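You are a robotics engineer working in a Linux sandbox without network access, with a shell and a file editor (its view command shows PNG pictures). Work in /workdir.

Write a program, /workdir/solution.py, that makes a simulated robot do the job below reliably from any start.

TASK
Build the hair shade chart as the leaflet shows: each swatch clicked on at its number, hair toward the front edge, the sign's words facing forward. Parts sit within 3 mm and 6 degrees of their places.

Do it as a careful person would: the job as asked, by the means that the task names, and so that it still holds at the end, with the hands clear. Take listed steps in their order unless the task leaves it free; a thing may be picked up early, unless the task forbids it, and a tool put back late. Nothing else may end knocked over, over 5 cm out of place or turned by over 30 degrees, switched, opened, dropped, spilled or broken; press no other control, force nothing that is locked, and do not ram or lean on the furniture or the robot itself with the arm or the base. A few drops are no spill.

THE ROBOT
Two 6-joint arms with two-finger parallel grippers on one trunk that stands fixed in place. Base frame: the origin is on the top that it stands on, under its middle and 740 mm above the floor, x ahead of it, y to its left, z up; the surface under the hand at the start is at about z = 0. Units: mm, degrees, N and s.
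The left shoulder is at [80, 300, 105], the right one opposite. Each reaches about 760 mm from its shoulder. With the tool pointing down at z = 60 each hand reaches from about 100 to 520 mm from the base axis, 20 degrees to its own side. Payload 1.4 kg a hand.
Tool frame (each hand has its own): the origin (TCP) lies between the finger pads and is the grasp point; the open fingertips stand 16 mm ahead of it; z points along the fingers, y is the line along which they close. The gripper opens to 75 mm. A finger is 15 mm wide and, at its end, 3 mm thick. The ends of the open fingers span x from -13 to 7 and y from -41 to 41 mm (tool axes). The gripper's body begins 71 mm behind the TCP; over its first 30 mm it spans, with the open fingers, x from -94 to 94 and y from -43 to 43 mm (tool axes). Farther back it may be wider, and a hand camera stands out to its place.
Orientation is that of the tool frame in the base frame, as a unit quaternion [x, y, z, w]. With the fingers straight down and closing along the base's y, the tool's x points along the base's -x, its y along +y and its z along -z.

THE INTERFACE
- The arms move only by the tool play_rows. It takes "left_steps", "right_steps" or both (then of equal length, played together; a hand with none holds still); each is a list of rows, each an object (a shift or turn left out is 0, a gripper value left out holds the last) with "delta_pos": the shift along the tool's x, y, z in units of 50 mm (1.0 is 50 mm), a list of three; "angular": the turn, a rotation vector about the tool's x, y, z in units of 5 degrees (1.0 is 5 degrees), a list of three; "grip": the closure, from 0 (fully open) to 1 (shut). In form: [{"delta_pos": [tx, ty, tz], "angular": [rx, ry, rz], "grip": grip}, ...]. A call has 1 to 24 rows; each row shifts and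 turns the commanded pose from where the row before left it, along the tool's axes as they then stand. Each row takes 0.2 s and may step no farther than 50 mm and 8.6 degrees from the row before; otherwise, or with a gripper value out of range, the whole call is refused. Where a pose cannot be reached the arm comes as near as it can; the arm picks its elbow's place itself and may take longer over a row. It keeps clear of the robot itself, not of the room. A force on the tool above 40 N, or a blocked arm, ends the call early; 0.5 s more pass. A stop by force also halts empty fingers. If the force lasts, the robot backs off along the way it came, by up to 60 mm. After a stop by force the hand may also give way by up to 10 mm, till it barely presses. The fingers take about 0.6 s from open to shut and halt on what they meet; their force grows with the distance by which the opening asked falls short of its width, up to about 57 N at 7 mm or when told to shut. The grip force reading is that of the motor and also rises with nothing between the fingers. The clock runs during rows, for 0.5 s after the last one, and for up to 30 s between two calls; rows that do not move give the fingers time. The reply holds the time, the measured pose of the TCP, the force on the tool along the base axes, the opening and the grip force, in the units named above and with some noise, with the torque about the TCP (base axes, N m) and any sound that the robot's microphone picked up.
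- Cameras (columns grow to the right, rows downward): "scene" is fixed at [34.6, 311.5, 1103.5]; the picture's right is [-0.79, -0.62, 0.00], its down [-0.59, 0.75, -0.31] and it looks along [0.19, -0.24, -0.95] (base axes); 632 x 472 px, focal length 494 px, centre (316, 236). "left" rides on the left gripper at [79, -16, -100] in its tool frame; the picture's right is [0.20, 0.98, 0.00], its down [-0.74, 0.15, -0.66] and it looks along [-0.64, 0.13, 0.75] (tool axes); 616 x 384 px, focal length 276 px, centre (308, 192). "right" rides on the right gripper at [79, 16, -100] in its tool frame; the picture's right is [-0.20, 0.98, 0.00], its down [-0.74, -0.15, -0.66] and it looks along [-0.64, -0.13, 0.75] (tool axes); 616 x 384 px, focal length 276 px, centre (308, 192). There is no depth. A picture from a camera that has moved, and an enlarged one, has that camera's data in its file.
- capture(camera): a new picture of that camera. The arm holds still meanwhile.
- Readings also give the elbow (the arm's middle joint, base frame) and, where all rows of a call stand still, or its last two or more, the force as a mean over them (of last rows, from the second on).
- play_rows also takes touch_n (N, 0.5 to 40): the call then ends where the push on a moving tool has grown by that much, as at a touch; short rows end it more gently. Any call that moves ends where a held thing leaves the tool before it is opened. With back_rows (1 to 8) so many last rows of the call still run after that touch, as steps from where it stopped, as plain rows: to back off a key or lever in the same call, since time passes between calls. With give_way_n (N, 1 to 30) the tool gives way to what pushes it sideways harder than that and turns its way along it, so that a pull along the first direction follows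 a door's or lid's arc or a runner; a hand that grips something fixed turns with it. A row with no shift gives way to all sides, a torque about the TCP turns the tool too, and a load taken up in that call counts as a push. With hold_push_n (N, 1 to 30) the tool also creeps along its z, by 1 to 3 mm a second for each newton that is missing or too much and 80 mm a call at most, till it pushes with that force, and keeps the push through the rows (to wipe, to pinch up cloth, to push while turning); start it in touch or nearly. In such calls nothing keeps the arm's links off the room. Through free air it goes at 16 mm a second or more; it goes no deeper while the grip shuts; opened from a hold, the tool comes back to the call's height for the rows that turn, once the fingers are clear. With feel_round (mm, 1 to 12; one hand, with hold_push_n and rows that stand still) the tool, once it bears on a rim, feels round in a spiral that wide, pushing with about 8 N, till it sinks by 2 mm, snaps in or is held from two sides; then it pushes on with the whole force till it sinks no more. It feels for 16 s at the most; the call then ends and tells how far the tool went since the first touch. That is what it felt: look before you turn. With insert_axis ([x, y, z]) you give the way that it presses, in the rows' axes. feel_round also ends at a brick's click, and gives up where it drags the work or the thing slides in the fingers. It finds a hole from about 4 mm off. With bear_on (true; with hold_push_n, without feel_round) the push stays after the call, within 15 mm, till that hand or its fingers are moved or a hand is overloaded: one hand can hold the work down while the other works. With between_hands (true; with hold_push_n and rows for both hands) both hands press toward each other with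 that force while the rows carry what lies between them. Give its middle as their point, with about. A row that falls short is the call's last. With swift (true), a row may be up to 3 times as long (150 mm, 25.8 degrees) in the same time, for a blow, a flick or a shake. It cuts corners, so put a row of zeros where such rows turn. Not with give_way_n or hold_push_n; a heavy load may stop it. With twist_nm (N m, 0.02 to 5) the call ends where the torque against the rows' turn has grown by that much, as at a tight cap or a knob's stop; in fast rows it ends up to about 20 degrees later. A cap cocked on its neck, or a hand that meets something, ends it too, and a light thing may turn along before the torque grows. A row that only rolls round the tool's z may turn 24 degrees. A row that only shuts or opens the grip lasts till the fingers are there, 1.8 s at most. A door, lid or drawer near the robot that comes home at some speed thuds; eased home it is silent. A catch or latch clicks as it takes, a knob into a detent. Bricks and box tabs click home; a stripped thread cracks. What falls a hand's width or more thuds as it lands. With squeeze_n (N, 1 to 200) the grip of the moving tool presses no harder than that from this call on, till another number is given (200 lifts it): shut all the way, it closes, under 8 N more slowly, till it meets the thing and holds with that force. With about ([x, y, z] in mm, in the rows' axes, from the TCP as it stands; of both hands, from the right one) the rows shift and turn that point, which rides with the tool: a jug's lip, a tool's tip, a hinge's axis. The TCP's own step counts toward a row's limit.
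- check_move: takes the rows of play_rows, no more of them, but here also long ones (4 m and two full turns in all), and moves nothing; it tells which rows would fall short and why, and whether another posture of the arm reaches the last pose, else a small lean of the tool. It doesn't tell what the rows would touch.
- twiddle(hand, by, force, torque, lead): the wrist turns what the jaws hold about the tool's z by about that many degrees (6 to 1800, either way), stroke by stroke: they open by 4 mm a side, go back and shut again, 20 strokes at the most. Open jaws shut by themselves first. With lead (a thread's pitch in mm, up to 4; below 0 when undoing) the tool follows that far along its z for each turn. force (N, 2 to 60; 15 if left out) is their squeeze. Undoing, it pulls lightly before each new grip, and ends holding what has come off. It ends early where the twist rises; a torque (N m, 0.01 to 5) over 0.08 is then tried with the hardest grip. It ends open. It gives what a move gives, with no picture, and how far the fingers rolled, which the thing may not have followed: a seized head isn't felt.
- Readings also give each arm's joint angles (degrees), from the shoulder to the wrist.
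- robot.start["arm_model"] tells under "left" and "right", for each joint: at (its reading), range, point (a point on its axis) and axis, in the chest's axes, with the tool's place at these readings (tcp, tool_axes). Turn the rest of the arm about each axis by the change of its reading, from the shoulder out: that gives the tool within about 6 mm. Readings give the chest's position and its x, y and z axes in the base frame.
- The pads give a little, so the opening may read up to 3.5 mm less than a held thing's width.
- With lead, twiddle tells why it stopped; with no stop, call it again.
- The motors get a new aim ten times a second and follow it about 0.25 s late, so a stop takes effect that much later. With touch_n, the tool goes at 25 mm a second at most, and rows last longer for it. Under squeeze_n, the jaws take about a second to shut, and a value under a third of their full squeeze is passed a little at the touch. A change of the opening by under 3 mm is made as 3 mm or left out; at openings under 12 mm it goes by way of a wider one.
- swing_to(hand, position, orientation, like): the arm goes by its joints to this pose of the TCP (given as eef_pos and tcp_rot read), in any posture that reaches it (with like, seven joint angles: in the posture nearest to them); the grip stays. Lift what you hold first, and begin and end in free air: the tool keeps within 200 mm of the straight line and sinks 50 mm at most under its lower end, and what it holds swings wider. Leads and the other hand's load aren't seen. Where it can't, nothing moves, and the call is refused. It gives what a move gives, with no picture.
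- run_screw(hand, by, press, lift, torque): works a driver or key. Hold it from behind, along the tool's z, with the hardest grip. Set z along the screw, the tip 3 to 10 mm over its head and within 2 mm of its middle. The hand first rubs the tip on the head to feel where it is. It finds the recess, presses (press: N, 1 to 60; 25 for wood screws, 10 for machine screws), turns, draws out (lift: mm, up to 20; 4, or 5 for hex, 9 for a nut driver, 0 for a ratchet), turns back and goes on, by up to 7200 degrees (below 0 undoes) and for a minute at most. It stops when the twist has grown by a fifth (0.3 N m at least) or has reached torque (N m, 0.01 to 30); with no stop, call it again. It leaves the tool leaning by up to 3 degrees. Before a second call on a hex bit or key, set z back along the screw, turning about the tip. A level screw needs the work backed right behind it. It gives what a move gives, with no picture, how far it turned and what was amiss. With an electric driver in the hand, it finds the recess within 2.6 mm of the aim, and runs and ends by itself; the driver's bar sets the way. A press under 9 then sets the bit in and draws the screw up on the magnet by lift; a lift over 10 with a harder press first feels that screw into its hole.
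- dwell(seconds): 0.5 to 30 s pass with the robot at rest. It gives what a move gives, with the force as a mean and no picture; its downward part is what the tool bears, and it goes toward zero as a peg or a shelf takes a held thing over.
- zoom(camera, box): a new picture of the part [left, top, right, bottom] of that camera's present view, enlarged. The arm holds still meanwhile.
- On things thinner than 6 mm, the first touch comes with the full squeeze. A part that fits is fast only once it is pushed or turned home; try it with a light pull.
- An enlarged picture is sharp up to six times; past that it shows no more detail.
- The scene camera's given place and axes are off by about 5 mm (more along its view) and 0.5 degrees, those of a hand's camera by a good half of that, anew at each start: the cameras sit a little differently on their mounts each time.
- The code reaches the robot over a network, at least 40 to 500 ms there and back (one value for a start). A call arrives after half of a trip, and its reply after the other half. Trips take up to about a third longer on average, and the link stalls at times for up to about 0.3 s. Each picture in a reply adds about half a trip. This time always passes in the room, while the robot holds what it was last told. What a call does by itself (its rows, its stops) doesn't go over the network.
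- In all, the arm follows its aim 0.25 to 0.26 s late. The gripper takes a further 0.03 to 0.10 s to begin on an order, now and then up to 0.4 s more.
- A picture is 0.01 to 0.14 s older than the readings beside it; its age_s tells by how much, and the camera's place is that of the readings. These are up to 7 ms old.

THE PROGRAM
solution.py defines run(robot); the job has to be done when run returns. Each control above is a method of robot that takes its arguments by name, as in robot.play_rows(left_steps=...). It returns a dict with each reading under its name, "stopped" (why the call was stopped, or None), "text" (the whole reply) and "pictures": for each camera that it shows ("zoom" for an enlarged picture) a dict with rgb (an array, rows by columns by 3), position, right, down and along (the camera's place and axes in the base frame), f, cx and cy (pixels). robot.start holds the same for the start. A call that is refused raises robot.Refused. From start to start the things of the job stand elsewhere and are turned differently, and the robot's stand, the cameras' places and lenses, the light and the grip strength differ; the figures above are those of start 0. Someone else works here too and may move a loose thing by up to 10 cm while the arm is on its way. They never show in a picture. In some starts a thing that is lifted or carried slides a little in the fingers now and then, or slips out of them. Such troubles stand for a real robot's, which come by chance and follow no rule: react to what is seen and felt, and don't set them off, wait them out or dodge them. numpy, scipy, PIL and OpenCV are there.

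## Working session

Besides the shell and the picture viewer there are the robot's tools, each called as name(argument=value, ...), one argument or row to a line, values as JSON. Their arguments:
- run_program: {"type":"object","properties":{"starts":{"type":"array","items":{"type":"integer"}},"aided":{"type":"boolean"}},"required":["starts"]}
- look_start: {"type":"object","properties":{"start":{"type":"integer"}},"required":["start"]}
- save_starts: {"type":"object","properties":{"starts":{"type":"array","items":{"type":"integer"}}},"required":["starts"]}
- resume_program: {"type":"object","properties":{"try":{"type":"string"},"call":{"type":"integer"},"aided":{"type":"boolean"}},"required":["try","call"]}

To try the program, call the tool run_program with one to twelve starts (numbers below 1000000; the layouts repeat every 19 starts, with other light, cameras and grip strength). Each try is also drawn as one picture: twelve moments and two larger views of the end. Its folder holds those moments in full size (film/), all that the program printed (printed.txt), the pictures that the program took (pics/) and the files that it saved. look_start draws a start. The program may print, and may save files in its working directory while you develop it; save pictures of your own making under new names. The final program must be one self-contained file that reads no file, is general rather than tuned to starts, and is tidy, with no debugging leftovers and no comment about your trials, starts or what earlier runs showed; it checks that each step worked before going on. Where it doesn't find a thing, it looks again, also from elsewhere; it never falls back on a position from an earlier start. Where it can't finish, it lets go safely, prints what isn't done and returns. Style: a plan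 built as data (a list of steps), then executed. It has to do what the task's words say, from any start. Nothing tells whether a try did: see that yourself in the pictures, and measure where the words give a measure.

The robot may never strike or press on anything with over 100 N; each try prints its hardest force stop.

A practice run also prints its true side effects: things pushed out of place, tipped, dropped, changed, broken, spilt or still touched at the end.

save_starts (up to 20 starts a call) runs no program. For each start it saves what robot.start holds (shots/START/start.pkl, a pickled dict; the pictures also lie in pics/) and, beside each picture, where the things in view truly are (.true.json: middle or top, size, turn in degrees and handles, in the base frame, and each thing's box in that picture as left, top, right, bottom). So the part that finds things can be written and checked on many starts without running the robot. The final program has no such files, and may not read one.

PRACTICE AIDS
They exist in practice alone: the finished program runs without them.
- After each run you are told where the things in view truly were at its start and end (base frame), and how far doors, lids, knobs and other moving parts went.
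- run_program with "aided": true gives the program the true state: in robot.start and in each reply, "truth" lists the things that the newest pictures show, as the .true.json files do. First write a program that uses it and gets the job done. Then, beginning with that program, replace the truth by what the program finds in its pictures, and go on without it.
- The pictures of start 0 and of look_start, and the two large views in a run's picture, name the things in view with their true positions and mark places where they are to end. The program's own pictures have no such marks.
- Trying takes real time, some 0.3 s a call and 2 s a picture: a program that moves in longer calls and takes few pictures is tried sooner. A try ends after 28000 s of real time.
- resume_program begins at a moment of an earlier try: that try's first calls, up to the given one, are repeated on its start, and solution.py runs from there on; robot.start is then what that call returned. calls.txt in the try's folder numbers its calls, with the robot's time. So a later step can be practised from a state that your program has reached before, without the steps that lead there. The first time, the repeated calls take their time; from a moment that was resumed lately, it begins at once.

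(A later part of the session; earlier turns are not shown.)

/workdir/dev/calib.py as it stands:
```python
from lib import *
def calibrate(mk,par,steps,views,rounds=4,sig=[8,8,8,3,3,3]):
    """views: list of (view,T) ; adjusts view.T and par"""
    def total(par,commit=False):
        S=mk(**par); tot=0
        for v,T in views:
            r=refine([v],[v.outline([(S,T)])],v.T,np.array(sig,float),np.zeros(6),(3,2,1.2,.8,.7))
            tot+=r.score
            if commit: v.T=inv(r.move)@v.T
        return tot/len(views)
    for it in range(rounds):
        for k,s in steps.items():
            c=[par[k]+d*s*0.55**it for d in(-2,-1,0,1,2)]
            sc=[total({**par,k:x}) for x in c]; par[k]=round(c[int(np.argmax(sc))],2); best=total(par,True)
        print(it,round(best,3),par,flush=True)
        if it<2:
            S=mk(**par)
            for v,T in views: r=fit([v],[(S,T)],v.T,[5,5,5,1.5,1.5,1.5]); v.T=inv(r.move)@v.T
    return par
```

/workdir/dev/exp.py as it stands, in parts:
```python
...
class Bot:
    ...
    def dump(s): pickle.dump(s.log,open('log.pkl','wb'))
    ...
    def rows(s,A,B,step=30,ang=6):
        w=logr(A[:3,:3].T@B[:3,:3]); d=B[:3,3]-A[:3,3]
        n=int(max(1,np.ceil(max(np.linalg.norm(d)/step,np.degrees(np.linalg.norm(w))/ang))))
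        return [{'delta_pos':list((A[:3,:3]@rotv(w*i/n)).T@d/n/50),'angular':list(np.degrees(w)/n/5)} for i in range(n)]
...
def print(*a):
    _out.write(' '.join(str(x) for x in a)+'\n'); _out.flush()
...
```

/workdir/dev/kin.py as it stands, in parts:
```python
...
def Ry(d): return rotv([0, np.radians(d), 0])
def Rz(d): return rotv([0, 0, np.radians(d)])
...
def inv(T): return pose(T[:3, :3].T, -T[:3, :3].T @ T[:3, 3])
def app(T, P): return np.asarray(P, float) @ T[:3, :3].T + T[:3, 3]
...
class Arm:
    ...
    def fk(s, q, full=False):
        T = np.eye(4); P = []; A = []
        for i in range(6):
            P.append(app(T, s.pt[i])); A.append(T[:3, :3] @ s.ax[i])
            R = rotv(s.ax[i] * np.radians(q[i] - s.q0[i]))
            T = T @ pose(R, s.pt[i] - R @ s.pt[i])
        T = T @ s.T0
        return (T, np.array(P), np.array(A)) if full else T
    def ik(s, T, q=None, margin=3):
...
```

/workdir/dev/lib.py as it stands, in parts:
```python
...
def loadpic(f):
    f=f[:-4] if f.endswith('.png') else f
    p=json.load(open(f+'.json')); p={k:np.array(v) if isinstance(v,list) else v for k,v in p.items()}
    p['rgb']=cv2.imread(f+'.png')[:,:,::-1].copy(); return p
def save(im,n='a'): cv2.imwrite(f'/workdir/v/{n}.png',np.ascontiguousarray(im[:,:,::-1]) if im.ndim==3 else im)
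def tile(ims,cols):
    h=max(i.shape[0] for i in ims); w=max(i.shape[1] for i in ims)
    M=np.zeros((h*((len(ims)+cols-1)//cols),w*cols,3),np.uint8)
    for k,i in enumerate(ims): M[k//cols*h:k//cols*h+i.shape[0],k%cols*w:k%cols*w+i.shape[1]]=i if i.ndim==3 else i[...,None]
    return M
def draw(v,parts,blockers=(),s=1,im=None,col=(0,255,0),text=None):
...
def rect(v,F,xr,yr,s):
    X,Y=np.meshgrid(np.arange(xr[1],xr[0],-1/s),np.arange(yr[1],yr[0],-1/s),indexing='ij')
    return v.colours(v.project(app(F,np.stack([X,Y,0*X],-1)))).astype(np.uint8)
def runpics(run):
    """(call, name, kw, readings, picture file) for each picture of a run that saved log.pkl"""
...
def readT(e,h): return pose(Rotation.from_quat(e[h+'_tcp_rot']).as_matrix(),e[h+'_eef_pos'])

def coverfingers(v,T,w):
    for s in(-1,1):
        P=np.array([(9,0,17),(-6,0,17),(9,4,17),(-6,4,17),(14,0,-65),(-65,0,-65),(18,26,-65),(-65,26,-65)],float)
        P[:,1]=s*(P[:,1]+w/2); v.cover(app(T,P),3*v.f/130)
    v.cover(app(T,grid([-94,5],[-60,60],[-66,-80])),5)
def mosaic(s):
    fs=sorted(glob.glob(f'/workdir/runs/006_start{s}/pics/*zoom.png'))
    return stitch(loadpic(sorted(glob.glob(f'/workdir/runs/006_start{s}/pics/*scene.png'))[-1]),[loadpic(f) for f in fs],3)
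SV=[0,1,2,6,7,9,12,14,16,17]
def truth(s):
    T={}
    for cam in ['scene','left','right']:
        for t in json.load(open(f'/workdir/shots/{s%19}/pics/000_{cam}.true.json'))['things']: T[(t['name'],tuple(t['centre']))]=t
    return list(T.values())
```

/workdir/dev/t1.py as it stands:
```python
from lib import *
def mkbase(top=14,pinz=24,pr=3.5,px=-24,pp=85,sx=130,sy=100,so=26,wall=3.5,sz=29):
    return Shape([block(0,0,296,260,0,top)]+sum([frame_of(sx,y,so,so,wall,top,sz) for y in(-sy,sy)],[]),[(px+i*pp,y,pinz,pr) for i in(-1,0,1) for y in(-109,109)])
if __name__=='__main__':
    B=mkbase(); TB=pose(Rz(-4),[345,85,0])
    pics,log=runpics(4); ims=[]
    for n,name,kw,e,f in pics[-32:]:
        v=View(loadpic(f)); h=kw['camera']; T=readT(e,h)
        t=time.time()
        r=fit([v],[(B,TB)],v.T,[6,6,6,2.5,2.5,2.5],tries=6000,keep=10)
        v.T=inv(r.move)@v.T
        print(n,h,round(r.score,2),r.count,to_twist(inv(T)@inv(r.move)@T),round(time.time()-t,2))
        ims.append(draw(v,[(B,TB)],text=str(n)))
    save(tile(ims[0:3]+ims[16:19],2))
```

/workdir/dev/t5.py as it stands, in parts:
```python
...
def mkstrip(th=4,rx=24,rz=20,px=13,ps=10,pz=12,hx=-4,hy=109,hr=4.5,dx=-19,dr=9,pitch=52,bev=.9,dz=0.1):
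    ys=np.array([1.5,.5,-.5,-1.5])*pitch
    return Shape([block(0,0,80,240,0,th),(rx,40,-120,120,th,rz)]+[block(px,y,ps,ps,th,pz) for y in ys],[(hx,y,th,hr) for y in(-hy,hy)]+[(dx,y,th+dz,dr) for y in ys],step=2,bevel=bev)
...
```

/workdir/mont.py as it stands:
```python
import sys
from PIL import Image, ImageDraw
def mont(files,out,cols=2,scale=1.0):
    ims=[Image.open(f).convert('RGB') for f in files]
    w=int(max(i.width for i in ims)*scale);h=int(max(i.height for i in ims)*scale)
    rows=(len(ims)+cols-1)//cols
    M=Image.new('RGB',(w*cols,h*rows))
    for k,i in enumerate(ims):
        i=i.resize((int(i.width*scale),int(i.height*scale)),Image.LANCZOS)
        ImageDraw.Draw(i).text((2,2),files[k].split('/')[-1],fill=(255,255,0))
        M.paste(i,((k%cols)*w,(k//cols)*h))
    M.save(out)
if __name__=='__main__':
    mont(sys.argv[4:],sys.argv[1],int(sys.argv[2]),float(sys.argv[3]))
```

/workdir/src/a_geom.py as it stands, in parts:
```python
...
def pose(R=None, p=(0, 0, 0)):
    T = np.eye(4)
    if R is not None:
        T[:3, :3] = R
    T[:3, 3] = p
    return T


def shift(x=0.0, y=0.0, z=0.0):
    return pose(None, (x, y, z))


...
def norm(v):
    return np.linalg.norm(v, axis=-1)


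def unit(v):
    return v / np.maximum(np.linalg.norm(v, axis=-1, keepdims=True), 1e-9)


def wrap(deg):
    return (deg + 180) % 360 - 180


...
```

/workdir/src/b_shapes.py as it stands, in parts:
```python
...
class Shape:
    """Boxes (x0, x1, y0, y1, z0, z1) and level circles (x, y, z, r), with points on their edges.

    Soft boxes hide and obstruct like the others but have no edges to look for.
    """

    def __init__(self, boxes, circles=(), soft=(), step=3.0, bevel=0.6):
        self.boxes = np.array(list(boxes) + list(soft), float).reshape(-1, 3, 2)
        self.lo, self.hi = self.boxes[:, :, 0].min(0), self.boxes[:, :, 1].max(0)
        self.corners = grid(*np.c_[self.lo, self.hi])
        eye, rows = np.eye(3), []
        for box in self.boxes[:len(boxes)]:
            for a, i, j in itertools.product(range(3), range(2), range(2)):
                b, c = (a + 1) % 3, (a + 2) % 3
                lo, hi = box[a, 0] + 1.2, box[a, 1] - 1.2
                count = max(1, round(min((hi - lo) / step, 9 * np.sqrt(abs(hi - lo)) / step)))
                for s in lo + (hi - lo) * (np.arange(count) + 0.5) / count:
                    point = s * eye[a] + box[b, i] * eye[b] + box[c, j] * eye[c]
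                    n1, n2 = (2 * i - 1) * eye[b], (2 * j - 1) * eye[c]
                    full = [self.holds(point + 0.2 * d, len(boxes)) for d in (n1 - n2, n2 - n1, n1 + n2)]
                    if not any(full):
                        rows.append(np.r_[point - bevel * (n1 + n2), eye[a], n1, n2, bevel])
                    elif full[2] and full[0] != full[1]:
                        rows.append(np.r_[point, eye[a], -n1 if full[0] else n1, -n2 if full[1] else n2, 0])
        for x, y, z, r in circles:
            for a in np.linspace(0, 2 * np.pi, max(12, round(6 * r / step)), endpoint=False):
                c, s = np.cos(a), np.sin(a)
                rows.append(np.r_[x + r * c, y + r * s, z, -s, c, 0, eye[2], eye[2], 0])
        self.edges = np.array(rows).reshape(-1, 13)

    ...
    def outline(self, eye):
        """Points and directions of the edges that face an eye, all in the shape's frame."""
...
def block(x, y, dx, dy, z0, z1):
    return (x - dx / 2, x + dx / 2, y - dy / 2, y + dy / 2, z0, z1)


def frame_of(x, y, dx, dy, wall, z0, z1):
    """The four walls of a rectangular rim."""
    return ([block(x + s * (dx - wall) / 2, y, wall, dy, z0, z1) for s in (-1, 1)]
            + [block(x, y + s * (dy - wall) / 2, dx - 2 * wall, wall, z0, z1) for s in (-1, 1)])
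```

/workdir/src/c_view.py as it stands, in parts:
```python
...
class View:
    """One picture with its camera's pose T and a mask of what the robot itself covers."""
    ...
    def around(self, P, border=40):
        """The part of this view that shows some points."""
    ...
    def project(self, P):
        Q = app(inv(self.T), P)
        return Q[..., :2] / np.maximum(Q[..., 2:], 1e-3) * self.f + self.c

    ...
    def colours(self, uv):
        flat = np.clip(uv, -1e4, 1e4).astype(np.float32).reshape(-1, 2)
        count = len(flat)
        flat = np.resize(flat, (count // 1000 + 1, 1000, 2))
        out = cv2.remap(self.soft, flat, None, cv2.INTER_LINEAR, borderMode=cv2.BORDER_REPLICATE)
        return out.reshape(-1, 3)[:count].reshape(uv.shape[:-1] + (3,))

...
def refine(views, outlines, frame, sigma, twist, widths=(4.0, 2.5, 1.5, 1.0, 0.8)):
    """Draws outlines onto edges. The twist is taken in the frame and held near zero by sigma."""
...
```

View /workdir/v/a.png

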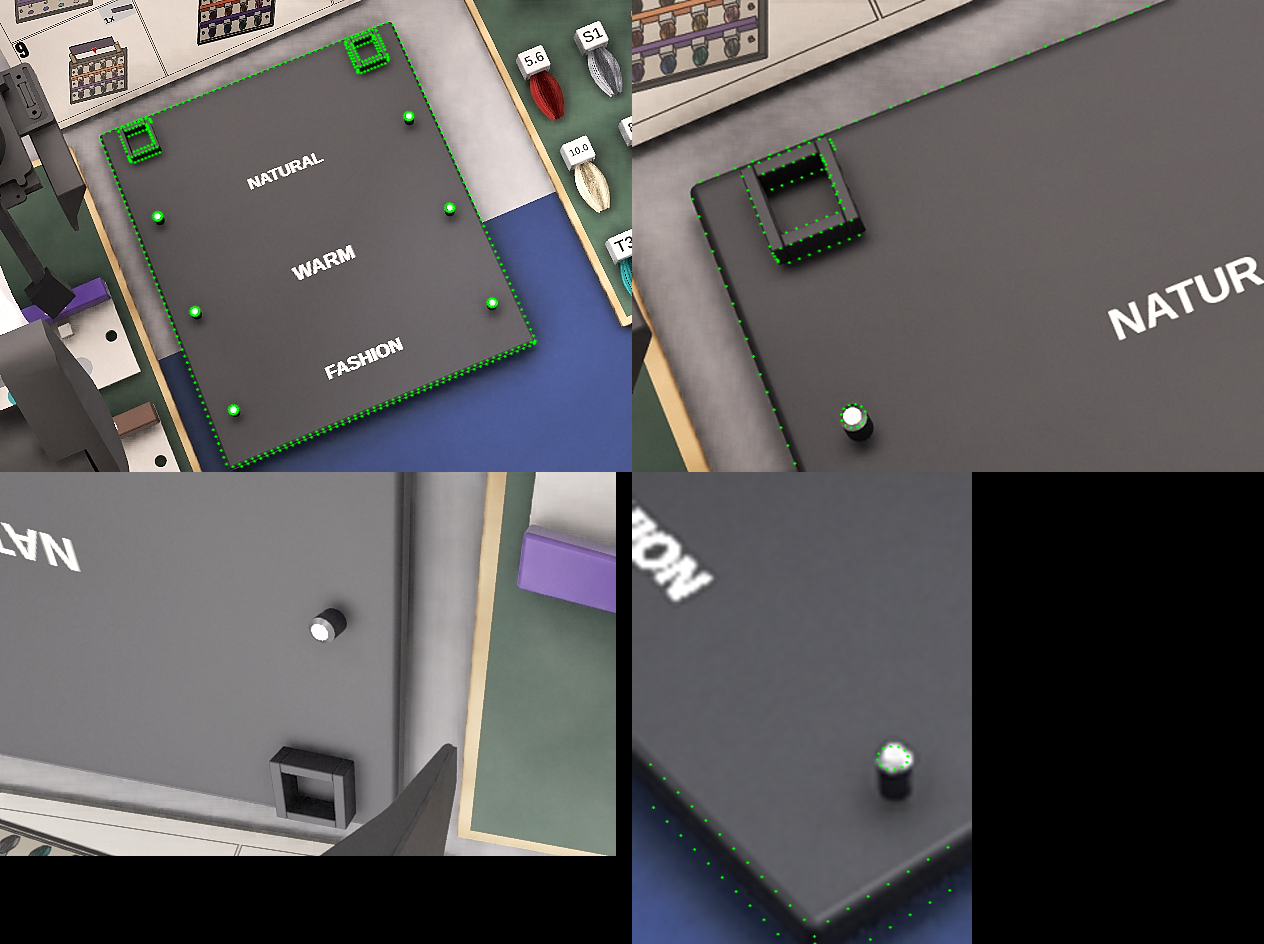

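```bash
cd /workdir/dev; cat > t8.py <<'EOF'
from calib import *
def mkbase(top=16,low=14,ins=2,pinz=28,pr=2.6,ch=1.5,px=-24.5,pp=84.5,sx=128,sy=100,so=27,wall=4,sz=29,bev=.6):
    pins=[(px+i*pp,y) for i in(-1,0,1) for y in(-109,109)]
    return Shape([block(0,0,296,260,0,low),block(0,0,296-2*ins,260-2*ins,low,top)]+sum([frame_of(sx,y,so,so,wall,top,sz) for y in(-sy,sy)],[]),
       [(x,y,z,r) for x,y in pins for z,r in((pinz,pr),(pinz-ch,4),(top,4))],[block(x,y,6,6,top,pinz-.2) for x,y in pins],bevel=bev)
if __name__=='__main__':
    par=dict(zip(mkbase.__code__.co_varnames,mkbase.__defaults__)); B=mkbase(); V=[]
    TB=pose(Rz(-4),[345,85,0]); pics,log=runpics(4); Ts=pickle.load(open('t3.pkl','rb'))
    for (n,name,kw,e,f),T in list(zip(pics[-32:],Ts))[::2]:
        v=View(loadpic(f)); coverfingers(v,readT(e,kw['camera']),75); v.T=T; V.append((v,TB))
    C=pickle.load(open('camT.pkl','rb'))
    for s in SV:
        v=View(mosaic(s)); v.T=C[s]; t=[t for t in truth(s) if t['name']=='chart base'][0]; TB=pose(Rz(t['yaw']+90),[*t['centre'][:2],0])
        V.append((v.around(app(TB,B.corners),60),TB))
    TB=pose(Rz(-1),[341,93,0]); P='../runs/002_start3/pics/'
    for f in['010_zoom','012_zoom']: V.append((View(loadpic(P+f)),TB))
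    for v,T in V:
        for k in range(2):
            r=fit([v],[(B,T)],T,[5,5,8,.4,.4,.4]) if v.T[2,3]>500 else fit([v],[(B,T)],v.T,[4,4,4,1.5,1.5,1.5],tries=4000); v.T=inv(r.move)@v.T
    st={k:.3 for k in par if k!='sz'}; st.update(top=.5,low=.8,pinz=.5,ins=.5)
    calibrate(mkbase,par,st,V)
    B=mkbase(**par); save(tile([draw(v,[(B,T)]) for v,T in V[-2:]+V[18:20]],2))
EOF
cat > t9.py <<'EOF'
from calib import *
def mksw(dx=19,dy=22,h=17,bev=1.): return Shape([block(0,0,dx,dy,0,h)],soft=[(-50,-17,-11,11,0,14),(-17,-9,-8,8,0,12)],step=1.2,bevel=bev)
def mkpost(w=5.5,d=8,foot=18,bev=.8): return Shape([(-9,9,-9,9,0,foot),(-9,9,-9,9-d,foot,70),(-9,-w/2,9-d,9,foot,70),(w/2,9,9-d,9,foot,70)],step=1.5,bevel=bev)
if __name__=='__main__':
    P='../runs/004_start4/pics/'; S=mksw(); V=[]; C=pickle.load(open('camT.pkl','rb'))
    for f,w in[('019_zoom','018_right'),('023_zoom','022_right'),('027_zoom','026_right')]:
        v=View(loadpic(P+f)); w=View(loadpic(P+w)); T=shift(319.5,-132,6)
        al=[(S,shift(x+20.5,y,6)) for x in(213,299,385) for y in(-132,-185,-238,-291) if (x,y)!=(299,-185)]
        for k in range(2): r=fit([w],al,w.T,[4,4,4,1.5,1.5,1.5],tries=5000); w.T=inv(r.move)@w.T
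        v.T=w.T; r=fit([v],[(S,T)],T,[1.5,1.5,1.5,1,1,1],keep=20); v.T=inv(r.move)@v.T; V.append((v,T))
    par=dict(dx=19,dy=22,h=17,bev=1.)
    calibrate(mksw,par,dict(dx=.3,h=.4,bev=.2),V,sig=[3,3,3,1,1,1]); S=mksw(**par)
    ims=[draw(v,[(S,T)]) for v,T in V[1:]]
    Q=mkpost(); V=[]
    for f,T in[(P+'030_zoom',pose(Rz(103),[439,-223,6])),(P+'033_zoom',pose(Rz(45),[331,-359,6])),(P+'042_zoom',pose(Rz(103),[439+5,-223-10,6])),('../runs/002_start3/pics/008_zoom',pose(Rz(65),[378,-404,0]))]:
        v=View(loadpic(f)); rs=[(fit([v],[(Q,T@pose(Rz(a)))],T@shift(z=35),[6,6,4,1,1,2],tries=4000),a) for a in(0,90,180,270)]
        print([round(r.score,2) for r,a in rs]); r,a=max(rs,key=lambda x:x[0].score); v.T=inv(r.move)@v.T; V.append((v,T@pose(Rz(a))))
    par=dict(w=5.5,d=8,foot=18,bev=.8); calibrate(mkpost,par,dict(w=.4,d=.7,foot=1.5,bev=.2),V); Q=mkpost(**par)
    save(tile(ims+[draw(v.around(app(T,Q.corners),30),[(Q,T)],s=1.2 if k<2 else 1.6)[:384] for k,(v,T) in enumerate(V)][1::2],2),'b')
EOF
python3 t8.py & python3 t9.py; wait
```

```text
0 0.765 {'dx': 19.0, 'dy': 22, 'h': 17.0, 'bev': 0.6}
1 0.766 {'dx': 19.0, 'dy': 22, 'h': 17.0, 'bev': 0.71}
2 0.766 {'dx': 19.09, 'dy': 22, 'h': 17.12, 'bev': 0.77}
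3 0.766 {'dx': 19.04, 'dy': 22, 'h': 16.99, 'bev': 0.7}
[np.float64(0.39), np.float64(0.59), np.float64(0.61), np.float64(0.6)]
[np.float64(0.57), np.float64(0.55), np.float64(0.76), np.float64(0.79)]
[np.float64(0.48), np.float64(0.6), np.float64(0.62), np.float64(0.61)]
[np.float64(0.5), np.float64(0.69), np.float64(0.71), np.float64(0.67)]
0 0.679 {'w': 5.1, 'd': 7.3, 'foot': 15.0, 'bev': 0.6}
1 0.684 {'w': 4.66, 'd': 7.3, 'foot': 15.0, 'bev': 0.71}
2 0.684 {'w': 4.66, 'd': 7.3, 'foot': 15.91, 'bev': 0.77}
3 0.684 {'w': 4.53, 'd': 7.42, 'foot': 15.91, 'bev': 0.7}
0 0.686 {'top': 17.0, 'low': 14.8, 'ins': 2.0, 'pinz': 29.0, 'pr': 2.6, 'ch': 1.5, 'px': -24.2, 'pp': 84.2, 'sx': 127.7, 'sy': 100.0, 'so': 26.4, 'wall': 4.0, 'sz': 29, 'bev': 0.3}
1 0.692 {'top': 17.0, 'low': 14.8, 'ins': 2.0, 'pinz': 29.55, 'pr': 2.6, 'ch': 1.83, 'px': -24.2, 'pp': 84.2, 'sx': 127.7, 'sy': 99.83, 'so': 26.4, 'wall': 3.83, 'sz': 29, 'bev': 0.13}
2 0.693 {'top': 17.0, 'low': 14.8, 'ins': 2.0, 'pinz': 29.7, 'pr': 2.6, 'ch': 1.92, 'px': -24.2, 'pp': 84.2, 'sx': 127.7, 'sy': 99.92, 'so': 26.4, 'wall': 3.83, 'sz': 29, 'bev': 0.13}
3 0.695 {'top': 17.08, 'low': 14.8, 'ins': 2.0, 'pinz': 29.87, 'pr': 2.55, 'ch': 1.92, 'px': -24.2, 'pp': 84.1, 'sx': 127.7, 'sy': 100.02, 'so': 26.35, 'wall': 3.83, 'sz': 29, 'bev': 0.03}
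```

View /workdir/v/b.png

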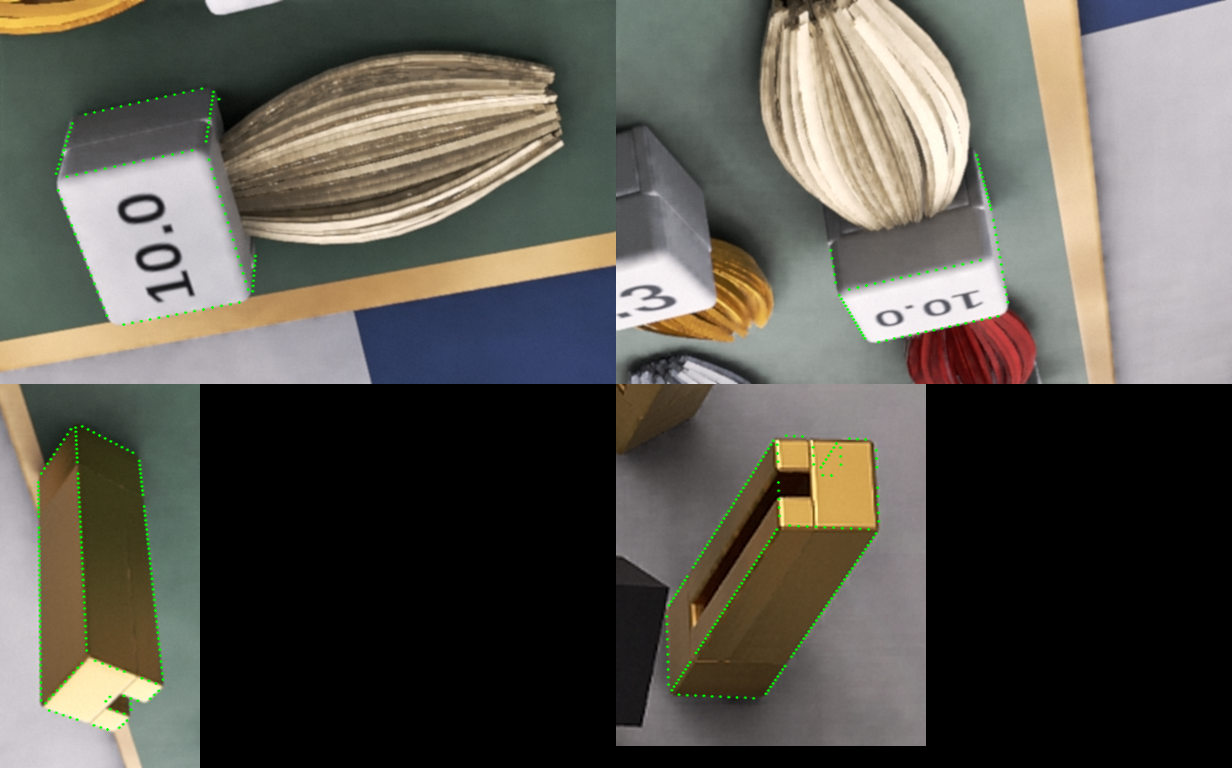

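```bash
cd /workdir/dev; cat > t10.py <<'EOF'
from calib import *
from t8 import mkbase
from t5 import mkstrip
from scipy.optimize import least_squares
B=mkbase(16,14,2,29,2.6,1.7,-24,84,127.8,100,26.6,3.9,28,.2); S=mkstrip(4.2,24.2,20,13,10,11.2,bev=.75); out={}
def tp(t,z): return pose(Rz(t['yaw']+90),[*t['centre'][:2],z])
def mktray(dx=316,dy=266,w=5,h=10): return Shape([block(0,0,dx-2*w,dy-2*w,0,6)]+frame_of(0,0,dx,dy,w,0,h),bevel=.3)
VL=[];VR=[]
for s in SV:
    v=View(mosaic(s)); tr=truth(s)
    TB=[tp(t,0) for t in tr if t['name']=='chart base'][0]
    al=[(B,TB)]+[(S,tp(t,6)) for t in tr if 'natural' in t['name']]
    w=v.around(app(TB,B.corners),60); r=fit([w],al[:1],TB,[8,8,5,.4,.4,.5],tries=4000); v.T=inv(r.move)@v.T
    print(s,round(r.score,2),r.twist,end=' | ')
    w=v.around(app(al[1][1],S.corners),60);r=fit([w],al[1:],al[1][1],[3,3,3,.4,.4,.5]); print(round(r.score,2),r.twist)
    out[s]=v.T
    if s in(2,7,17):
        for V,T in((VL,shift(325,380,0)),(VR,shift(325,-240,0))):
            w=v.around(app(T,mktray().corners),60); r=fit([w],[(mktray(),T)],T,[12,15,.1,.1,.1,.5],tries=4000); V.append((w,r.move@T)); print('  tray',r.twist,r.score)
pickle.dump(out,open('camT.pkl','wb'))
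for V in(VL,VR): calibrate(mktray,dict(dx=316,dy=266,w=5,h=10),dict(dx=1.5,dy=1.5,w=.5,h=1),V,sig=[3,3,.1,.05,.05,.3])
v=View(loadpic('../shots/3/pics/000_scene'))
def corners(x):
    F=pose(Rz(x[2])@Ry(-x[3]),[x[0],x[1],3]); return app(F,[[0,-x[5]/2,0],[x[4],-x[5]/2,0],[x[4],x[5]/2,0]])
for s,uv in((1,[(402,163),(390,43),(208,81)]),(0,[(280,113),(217,12),(70,150)])):
    v=View(loadpic(f'../shots/{s}/pics/000_scene')); v.T=out[s]
    r=least_squares(lambda x:np.r_[(v.project(corners(x))-uv).ravel(),(x[5]-418)],[530,60,0,40,300,418]); print(r.x,r.cost)
EOF
python3 t10.py &
cat > t11.py <<'EOF'
from lib import *
# mean finger silhouettes on their inner faces over all starts
ims=[];acc={}
for s in range(19):
    d=pickle.load(open(f'../shots/{s}/start.pkl','rb'))
    for h,sg in(('left',-1),('right',1)):
        v=View(d['pictures'][h]); v.T=inv(readT(d,h))@v.T
        if s<6: print(s,h,v.f,v.T[:3,3],v.project(np.array([[3,-37.5,16],[3,37.5,16]])).ravel()); ims.append(v.rgb[110:260,190:430])
save(tile(ims,4))
EOF
python3 t11.py; wait
```

```text
0 left 275.5 [ 78.61 -16.9  -99.29] [234.03 143.71 380.89 169.01]
0 right 275.5 [  78.39   15.56 -100.3 ] [236.92 167.   383.47 141.4 ]
1 left 275.5 [ 78.33 -16.74 -98.99] [233.62 143.56 380.92 169.12]
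1 right 275.5 [  78.4    15.32 -100.4 ] [237.24 167.02 383.78 141.56]
2 left 275.5 [ 78.45 -16.65 -99.01] [233.29 144.05 380.56 169.21]
2 right 275.5 [  78.37   15.36 -100.07] [237.82 167.63 384.61 142.06]
3 left 275.5 [ 78.66 -16.95 -98.95] [233.64 143.98 380.66 169.65]
3 right 275.5 [ 78.45  15.85 -99.99] [236.75 167.58 383.43 141.96]
4 left 275.5 [ 78.33 -16.9  -99.33] [234.37 143.2  381.32 168.87]
4 right 275.5 [  78.15   15.61 -100.04] [236.53 167.25 383.37 141.32]
5 left 275.5 [ 78.6  -16.7  -99.02] [233.15 143.78 380.32 169.03]
5 right 275.5 [  78.09   15.56 -100.56] [236.96 167.37 383.39 141.55]
0 0.59 [  2.18 -11.74  -4.06  -0.32  -0.45  -0.42] | 0.72 [-1.84 -0.27  1.16  0.09  0.4   0.07]
1 0.65 [ -5.79   4.22 -10.16   0.06   0.11   0.57] | 0.6 [ 0.94  1.17  4.47  0.27  0.59 -0.39]
2 0.59 [-3.57  6.3   1.08 -0.05 -0.2   0.09] | 0.69 [ 1.71  1.07 -1.77  0.05  0.2   0.01]
  tray [ 8.72 -4.31  0.03  0.17 -0.19 -0.07] 0.5122421621865102
  tray [ 8.45 -0.58  0.01  0.11  0.   -0.06] 0.38529400968897276
6 0.64 [ -6.91 -11.81   6.09  -0.25   0.1   -0.77] | 0.73 [-2.61 -0.34  0.47  0.29  0.44  0.71]
7 0.63 [-5.95  3.3  -5.35  0.22  0.14  0.28] | 0.74 [-1.07  0.35  1.07  0.27  0.4   0.14]
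  tray [ 7.91 -0.63  0.03 -0.03 -0.13  0.14] 0.4902374146259657
  tray [ 8.89  1.55  0.03 -0.33  0.1   0.17] 0.5699585546377625
9 0.69 [10.22 -2.07 -6.   -0.02 -0.17 -0.24] | 0.74 [-2.43 -0.04  1.19  0.22  0.43  0.37]
12 0.6 [-9.57  4.4  -0.13  0.09  0.18 -0.9 ] | 0.65 [-3.82 -0.72  0.96 -0.03  0.62  0.45]
14 0.63 [ -3.56  -7.11 -10.46  -0.24  -0.21   0.62] | 0.71 [ 0.75  1.87  4.26  0.33  0.57 -0.53]
16 0.61 [-22.6    3.94   1.08  -0.09   0.26   0.44] | 0.68 [ 1.18  0.92 -1.35  0.05  0.18  0.05]
17 0.66 [-10.82   3.08  -3.12   0.05   0.16   0.28] | 0.73 [ 1.45  1.23  1.41  0.22  0.28 -0.29]
  tray [10.64 -0.46  0.06  0.01 -0.27 -0.29] 0.4884265012957374
  tray [ 7.01  1.6   0.08 -0.36 -0.04 -0.21] 0.5649826225108915
0 0.625 {'dx': 316.0, 'dy': 267.5, 'w': 5.5, 'h': 8.0}
1 0.691 {'dx': 316.0, 'dy': 267.5, 'w': 5.5, 'h': 6.9}
2 0.728 {'dx': 316.45, 'dy': 267.5, 'w': 5.5, 'h': 6.29}
3 0.762 {'dx': 316.45, 'dy': 267.5, 'w': 5.42, 'h': 5.96}
0 0.516 {'dx': 319.0, 'dy': 266.0, 'w': 5.0, 'h': 8.0}
1 0.609 {'dx': 319.0, 'dy': 266.0, 'w': 5.28, 'h': 6.9}
2 0.673 {'dx': 319.0, 'dy': 266.0, 'w': 5.28, 'h': 6.29}
3 0.676 {'dx': 319.0, 'dy': 266.0, 'w': 5.36, 'h': 6.29}
[521.83  67.7   -3.03  55.3  306.3  418.54] 2.0960070491981506
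[532.49  50.09  -0.04  58.49 291.89 418.48] 1.3081103926609488
```

View /workdir/v/a.png

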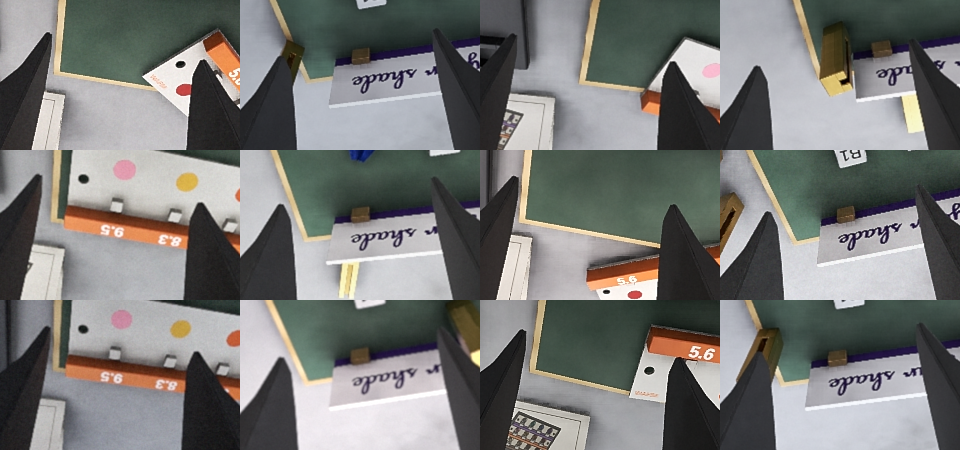

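```bash
cd /workdir && python3 - <<'EOF'
s=open('src/b_shapes.py').read()
s=s.replace("soft=(), step","soft=(), lines=(), step")
s=s.replace('''        self.edges = np.array(rows)''','''        for points, facing in lines:
            points = np.array(points, float)
            way = np.r_[0, np.cumsum(norm(np.diff(points, axis=0)))]
            for s in np.arange(step / 2, way[-1], step):
                a, b = (np.array([np.interp(s + d, way, axis) for axis in points.T]) for d in (-0.3, 0.3))
                rows.append(np.r_[(a + b) / 2, unit(b - a), facing, facing, 0])
        self.edges = np.array(rows)''')
s=s.replace("Soft boxes hide","Lines are (points, the way they face). Soft boxes hide")
open('src/b_shapes.py','w').write(s)
EOF
cd dev; cat > t11.py <<'EOF'
from lib import *
def mkf(x1=12.5,t1=16.5,x2=9.8,z2=-2,x3=9,x4=-5,x5=-40):
    L=[]
    for s in(-1,1):
        for pl in([(x1,t1,-45),(x2,4,z2),(x3,3,12)],[(6.5,0,16),(-1.5,0,16)],[(x4,0,13),(x5,0,-32)]):
            L.append(([(x,s*(37.5+y),z) for x,y,z in pl],(1,0,0)))
    return Shape([],soft=[(0,1,0,1,-301,-300)],lines=L,step=1.5)
V=[]
for s in range(19):
    d=pickle.load(open(f'../shots/{s}/start.pkl','rb'))
    for h in('left','right'):
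        v=View(d['pictures'][h]); v.T=inv(readT(d,h))@v.T; V.append(v)
par=dict(zip(mkf.__code__.co_varnames,mkf.__defaults__)); sig=np.array([2.5,2.5,2.5,.3,.3,.3])
for it in range(5):
    F=mkf(**par); rs=[fit([v],[(F,np.eye(4))],pose(None,v.T[:3,3]),sig,tries=600,keep=3) for v in V]; tw=np.array([r.twist for r in rs])
    print(par,np.median(tw[::2],0),np.median(tw[1::2],0),tw.std(0),np.mean([r.score for r in rs]),np.min([r.score for r in rs]))
    def tot(p):
        F=mkf(**p); R=[refine([v],[v.outline([(F,np.eye(4))])],pose(None,v.T[:3,3]),sig,r.twist,(1.5,1,.8)) for v,r in zip(V,rs)]
        return np.mean([r.score-.004*((r.twist/sig)**2).sum() for r in R])
    for k in par:
        c=[round(par[k]+d*(3 if k=='z2' else 1)*.7**it,2) for d in(-1,0,1)]; par[k]=c[np.argmax([tot({**par,k:x}) for x in c])]
ims=[]
for v,r in list(zip(V,rs))[:4]: v.T=inv(r.move)@v.T; ims.append(draw(v,[(F,np.eye(4))],s=1.3)[150:440,140:660])
save(tile(ims,2))
EOF
cat > t12.py <<'EOF'
from lib import *
from t9 import mksw
from t5 import mkstrip
S=mksw(bev=.7); C=pickle.load(open('camT.pkl','rb'))
G=[['5.6','S1','4.0','B1'],['10.0','8.3','9.5','1.0'],['T3','7.0','V2','6.4']]; L={};H={}
ST=mkstrip(4.2,24.2,20,13,10,11.2,bev=.75); SC={}
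for s,off in((0,(0,0)),(7,(0,0)),(17,(0,0)),(9,(-50,50)),(12,(0,-50)),(14,(0,-50))):
    v=View(mosaic(s)); v.T=C[s]
    for i,x in enumerate((385,299,213)):
        for j,y in enumerate((-132,-185,-238,-291)):
            T=shift(x+20.5+off[0],y+off[1],6); w=v.around(app(T,S.corners)); r=fit([w],[(S,T)],T,[2,2,.1,.1,.1,.3],tries=300); T=r.move@T
            im=rect(w,T@shift(z=17),(-9.375,9.375),(-10.875,10.875),4).astype(np.float32); g=im.mean(2); wh=np.percentile(im.reshape(-1,3),75,axis=0)
            if r.score<.6 or g[8:12,12:-12].min()<.8*wh.mean() or abs(r.twist[:2]).max()>4.5: continue
            L.setdefault(G[i][j],[]).append(g/wh.mean()); H.setdefault(G[i][j],[]).append(rect(w,T@shift(z=12),(-40,-18),(-7,7),2).reshape(-1,3).mean(0)/wh)
    for t in truth(s):
        if 'strip' in t['name'] and t['tilt']==0:
            T=pose(Rz(t['yaw']+90),[*t['centre'][:2],6]); w=v.around(app(T,ST.corners)); T=fit([w],[(ST,T)],T,[3,3,.5,.1,.1,.5]).move@T
            c=w.colours(w.project(app(T,[(-19,0,4.2),(32,0,20)]+[(-19,y,4.2) for y in(78,26,-26,-78)]))); SC.setdefault(t['name'],[]).append(c[1:]/c[0])
for k in SC: print(k,np.round(np.median(SC[k],0).astype(float),2).tolist())
out={}
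for k in L:
    ref=np.median(L[k],0).astype(np.float32); good=[i for i,g in enumerate(L[k]) if np.corrcoef(g[8:-8,8:-8].ravel(),ref[8:-8,8:-8].ravel())[0,1]>.85]
    out[k]=np.mean([L[k][i] for i in good],0); h=np.array(H[k])[good]; print(k,len(good),h.mean(0),h.std(0))
pickle.dump(out,open('labels.pkl','wb'))
save(tile([cv2.resize(np.clip(out[k]*230,0,255).astype(np.uint8),None,fx=2,fy=2) for k in out],6),'b')
EOF
python3 t11.py & python3 t12.py; wait; cd ..; python3 mont.py v/c.png 1 1 v/a.png v/b.png
```

```text
fashion shade strip [[0.64, 0.49, 0.87], [0.48, 0.31, 0.79], [0.3, 0.4, 0.91], [0.31, 0.78, 0.8], [0.84, 0.86, 0.9]]
natural shade strip [[0.6, 0.47, 0.43], [0.24, 0.23, 0.24], [0.39, 0.3, 0.27], [0.91, 0.76, 0.53], [1.11, 1.08, 1.01]]
warm shade strip [[1.05, 0.71, 0.47], [0.76, 0.29, 0.28], [0.98, 0.52, 0.32], [1.03, 0.88, 0.42], [1.07, 0.83, 0.91]]
S1 6 [0.42 0.43 0.46] [0.04 0.04 0.04]
4.0 6 [0.19 0.13 0.1 ] [0.03 0.03 0.03]
B1 5 [0.16 0.24 0.58] [0.04 0.03 0.03]
10.0 6 [0.82 0.77 0.66] [0.02 0.02 0.02]
8.3 5 [0.7  0.49 0.19] [0.04 0.04 0.03]
9.5 4 [0.8  0.48 0.56] [0.03 0.04 0.04]
1.0 5 [0.1  0.09 0.09] [0.02 0.02 0.02]
T3 5 [0.11 0.44 0.45] [0.02 0.02 0.02]
7.0 6 [0.61 0.46 0.3 ] [0.03 0.03 0.03]
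V2 5 [0.21 0.1  0.38] [0.01 0.01 0.02]
6.4 4 [0.7  0.3  0.16] [0.02 0.02 0.02]
5.6 2 [0.37 0.08 0.07] [0. 0. 0.]
{'x1': 12.5, 't1': 16.5, 'x2': 9.8, 'z2': -2, 'x3': 9, 'x4': -5, 'x5': -40} [-2.54 -0.71 -0.8  -0.31 -0.2   0.13] [-1.31  0.39 -1.2   0.35 -0.29 -0.12] [2.25 1.69 2.67 0.34 0.1  0.15] 0.6657990185472266 0.6131448417480999
{'x1': 12.5, 't1': 17.5, 'x2': 8.8, 'z2': -2.0, 'x3': 10.0, 'x4': -6.0, 'x5': -39.0} [-2.83 -0.54 -1.04 -0.29 -0.12  0.18] [-1.58  0.32 -1.7   0.3  -0.1  -0.17] [2.23 1.68 2.74 0.33 0.09 0.19] 0.7572838840903713 0.7110275693739476
{'x1': 12.5, 't1': 16.8, 'x2': 8.1, 'z2': -2.0, 'x3': 9.3, 'x4': -6.7, 'x5': -38.3} [-2.46 -0.53 -0.78 -0.34  0.01  0.24] [-1.28  0.28 -1.38  0.35  0.03 -0.24] [2.22 1.67 2.74 0.37 0.1  0.24] 0.7777578378697395 0.7242803778757001
{'x1': 12.01, 't1': 16.8, 'x2': 8.1, 'z2': -3.47, 'x3': 8.81, 'x4': -7.19, 'x5': -38.3} [-2.08 -0.52 -0.62 -0.34  0.05  0.24] [-0.92  0.25 -1.2   0.36  0.07 -0.26] [2.22 1.67 2.75 0.38 0.1  0.25] 0.7895355744073563 0.7394340256224211
{'x1': 11.67, 't1': 17.14, 'x2': 8.44, 'z2': -4.5, 'x3': 8.81, 'x4': -7.53, 'x5': -38.64} [-1.95 -0.51 -0.87 -0.33  0.03  0.24] [-0.77  0.25 -1.43  0.35  0.06 -0.24] [2.22 1.67 2.75 0.37 0.09 0.24] 0.7975120555925863 0.7419140084287261
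```

View /workdir/v/c.png

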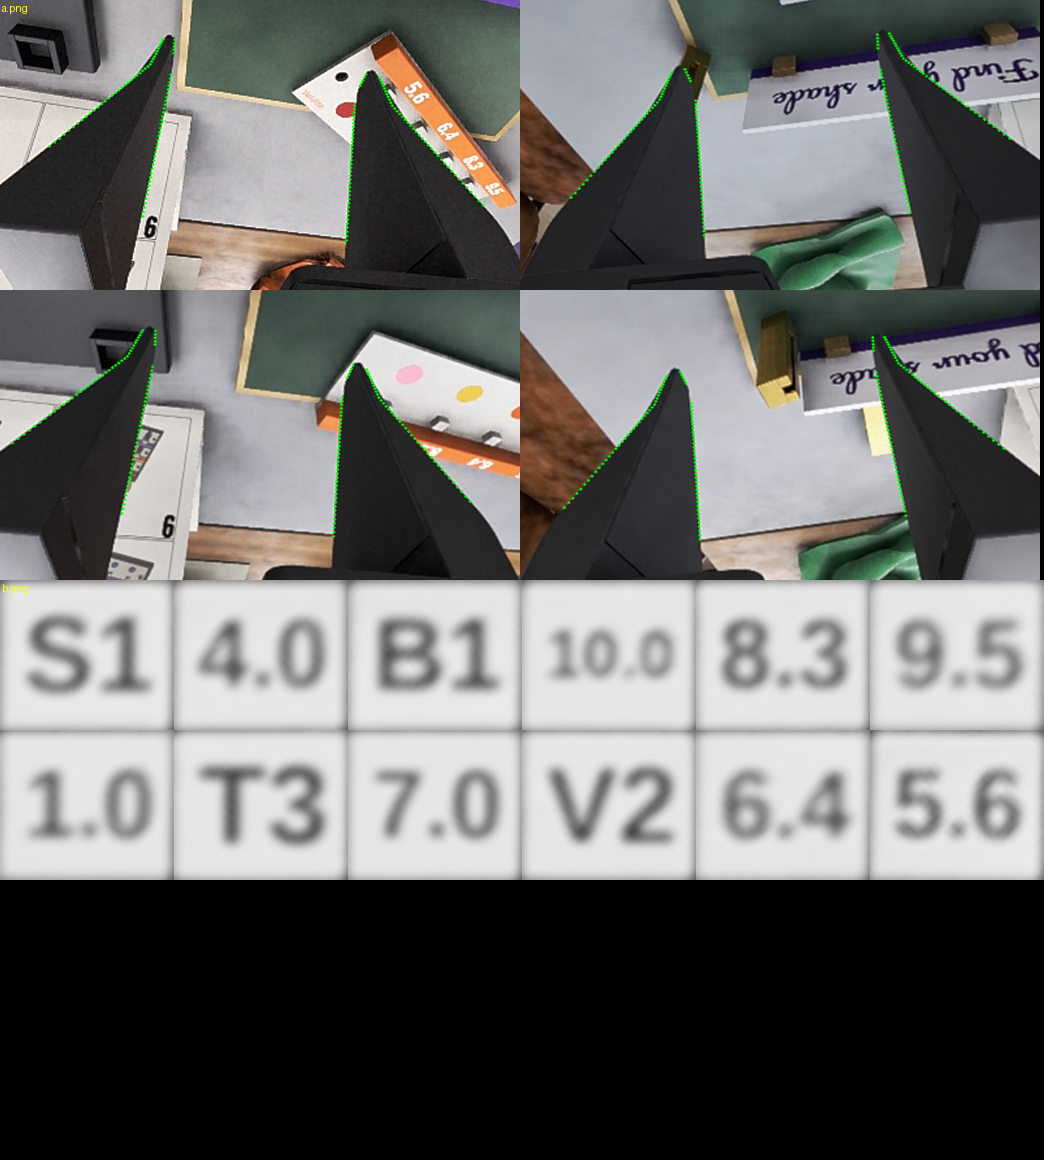

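```bash
cd /workdir/dev; cat > mkprints.py <<'EOF'
from lib import *
import textwrap
L=pickle.load(open('labels.pkl','rb')); order='1.0 4.0 7.0 10.0 5.6 6.4 8.3 9.5 V2 B1 T3 S1'.split(); out=[]
X,Y=np.meshgrid(np.linspace(6,-6,17),np.linspace(9,-9,25),indexing='ij')
for k in order:
    g=cv2.remap(L[k].astype(np.float32),((10.875-Y)*4).astype(np.float32),((9.375-X)*4).astype(np.float32),cv2.INTER_LINEAR)
    out.append(np.clip(np.rint((0.98-g)/(0.98-g.min())*3.2),0,3).astype(np.uint8))
S=Shape([block(0,0,4,192,0,62)],lines=[([(-2,-95,9),(-2,95,9)],(-1,0,0))],bevel=.3); C=pickle.load(open('camT.pkl','rb')); ims=[]
for s,T in((2,shift(470,-240,6)),(16,shift(470,-290,6))):
    v=View(mosaic(s)); v.T=C[s]; w=v.around(app(T,S.corners)); r=fit([w],[(S,T)],T,[3,3,2,.3,.5,.5]); T=r.move@T; print(r.twist,r.score)
    ims.append(rect(w,T@shift(-2)@pose(Ry(-90)),(-10,70),(-100,100),4))
save(tile(ims,1))
g=cv2.GaussianBlur(np.mean(ims,0).mean(2).astype(np.float32),(0,0),3)
Z,Y=np.meshgrid(np.linspace(52,18,18),np.linspace(88,-88,89),indexing='ij')
g=cv2.remap(g,((100-Y)*4).astype(np.float32),((70-Z)*4).astype(np.float32),cv2.INTER_LINEAR); w=np.percentile(g,60)
sg=np.clip(np.rint((w-g)/(w-g.min())*3.2),0,3).astype(np.uint8)
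def pack(a): return '\n'.join('    "%s"'%l for l in textwrap.wrap(base64.b64encode(zlib.compress(np.array(a).tobytes(),9)).decode(),112))
open('prints.txt','w').write('NUMBER_INK = ink(\n%s).reshape(12, -1)\nSIGN_INK = ink(\n%s)\n'%(pack(out),pack(sg)))
EOF
python3 mkprints.py; wc prints.txt
cat > t13.py <<'EOF'
from lib import *
from kin import Arm
for s in(4,8):
    rec=pickle.load(open(f'../runs/005_start{s}/rec.pkl','rb')); st=pickle.load(open(f'../runs/005_start{s}/log.pkl','rb'))[0][3]
    A=Arm(st['arm_model']['left'],np.array(st['chest position'])); D=[];Tq=[];tags=[]
    for tag,c,T,q,F,M in rec[:-3]:
        C,P,ax=A.fk(q,True); J=np.r_[np.cross(ax,C[:3,3]-P).T/1000,ax.T]
        D.append(q-A.ik(c@inv(T)@C,q)); Tq.append(J.T@np.r_[F,M]); tags.append(tag[:4])
    D=np.array(D);Tq=np.array(Tq);tags=np.array(tags)
    print('K',(np.radians(D)*Tq).sum(0)/(np.radians(D)**2).sum(0),'maxD',abs(D).max(0))
    print('plain',np.sqrt((D[tags=='plai']**2).mean(0)),abs(D[tags=='plai']).max(0),'dith',D[tags=='dith'].mean(0),D[tags=='dith'].std(0))
EOF
python3 t13.py
```

```text
[ 1.85  2.49 -0.6  -0.11 -1.64 -0.28] 0.5640151466010019
[ 1.74  2.35 -0.4  -0.09 -1.27 -0.18] 0.5739510967018372
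  16   21 1578 prints.txt
K [37.79 95.82 71.12  9.54  9.64  2.36] maxD [0.39 5.9  4.01 7.69 0.67 0.68]
plain [0.24 0.3  0.24 0.31 0.28 0.32] [0.38 0.5  0.41 0.6  0.46 0.68] dith [-0.12  0.05 -0.12  0.09 -0.14 -0.16] [0.1  0.18 0.23 0.14 0.09 0.19]
K [-9.44 92.88 75.39  7.42 13.66  4.89] maxD [0.45 6.38 4.17 7.93 0.5  0.76]
plain [0.27 0.38 0.58 0.41 0.25 0.46] [0.45 0.75 1.21 0.65 0.5  0.76] dith [ 0.09 -0.08  0.15 -0.06  0.11 -0.02] [0.12 0.08 0.13 0.14 0.17 0.15]
```

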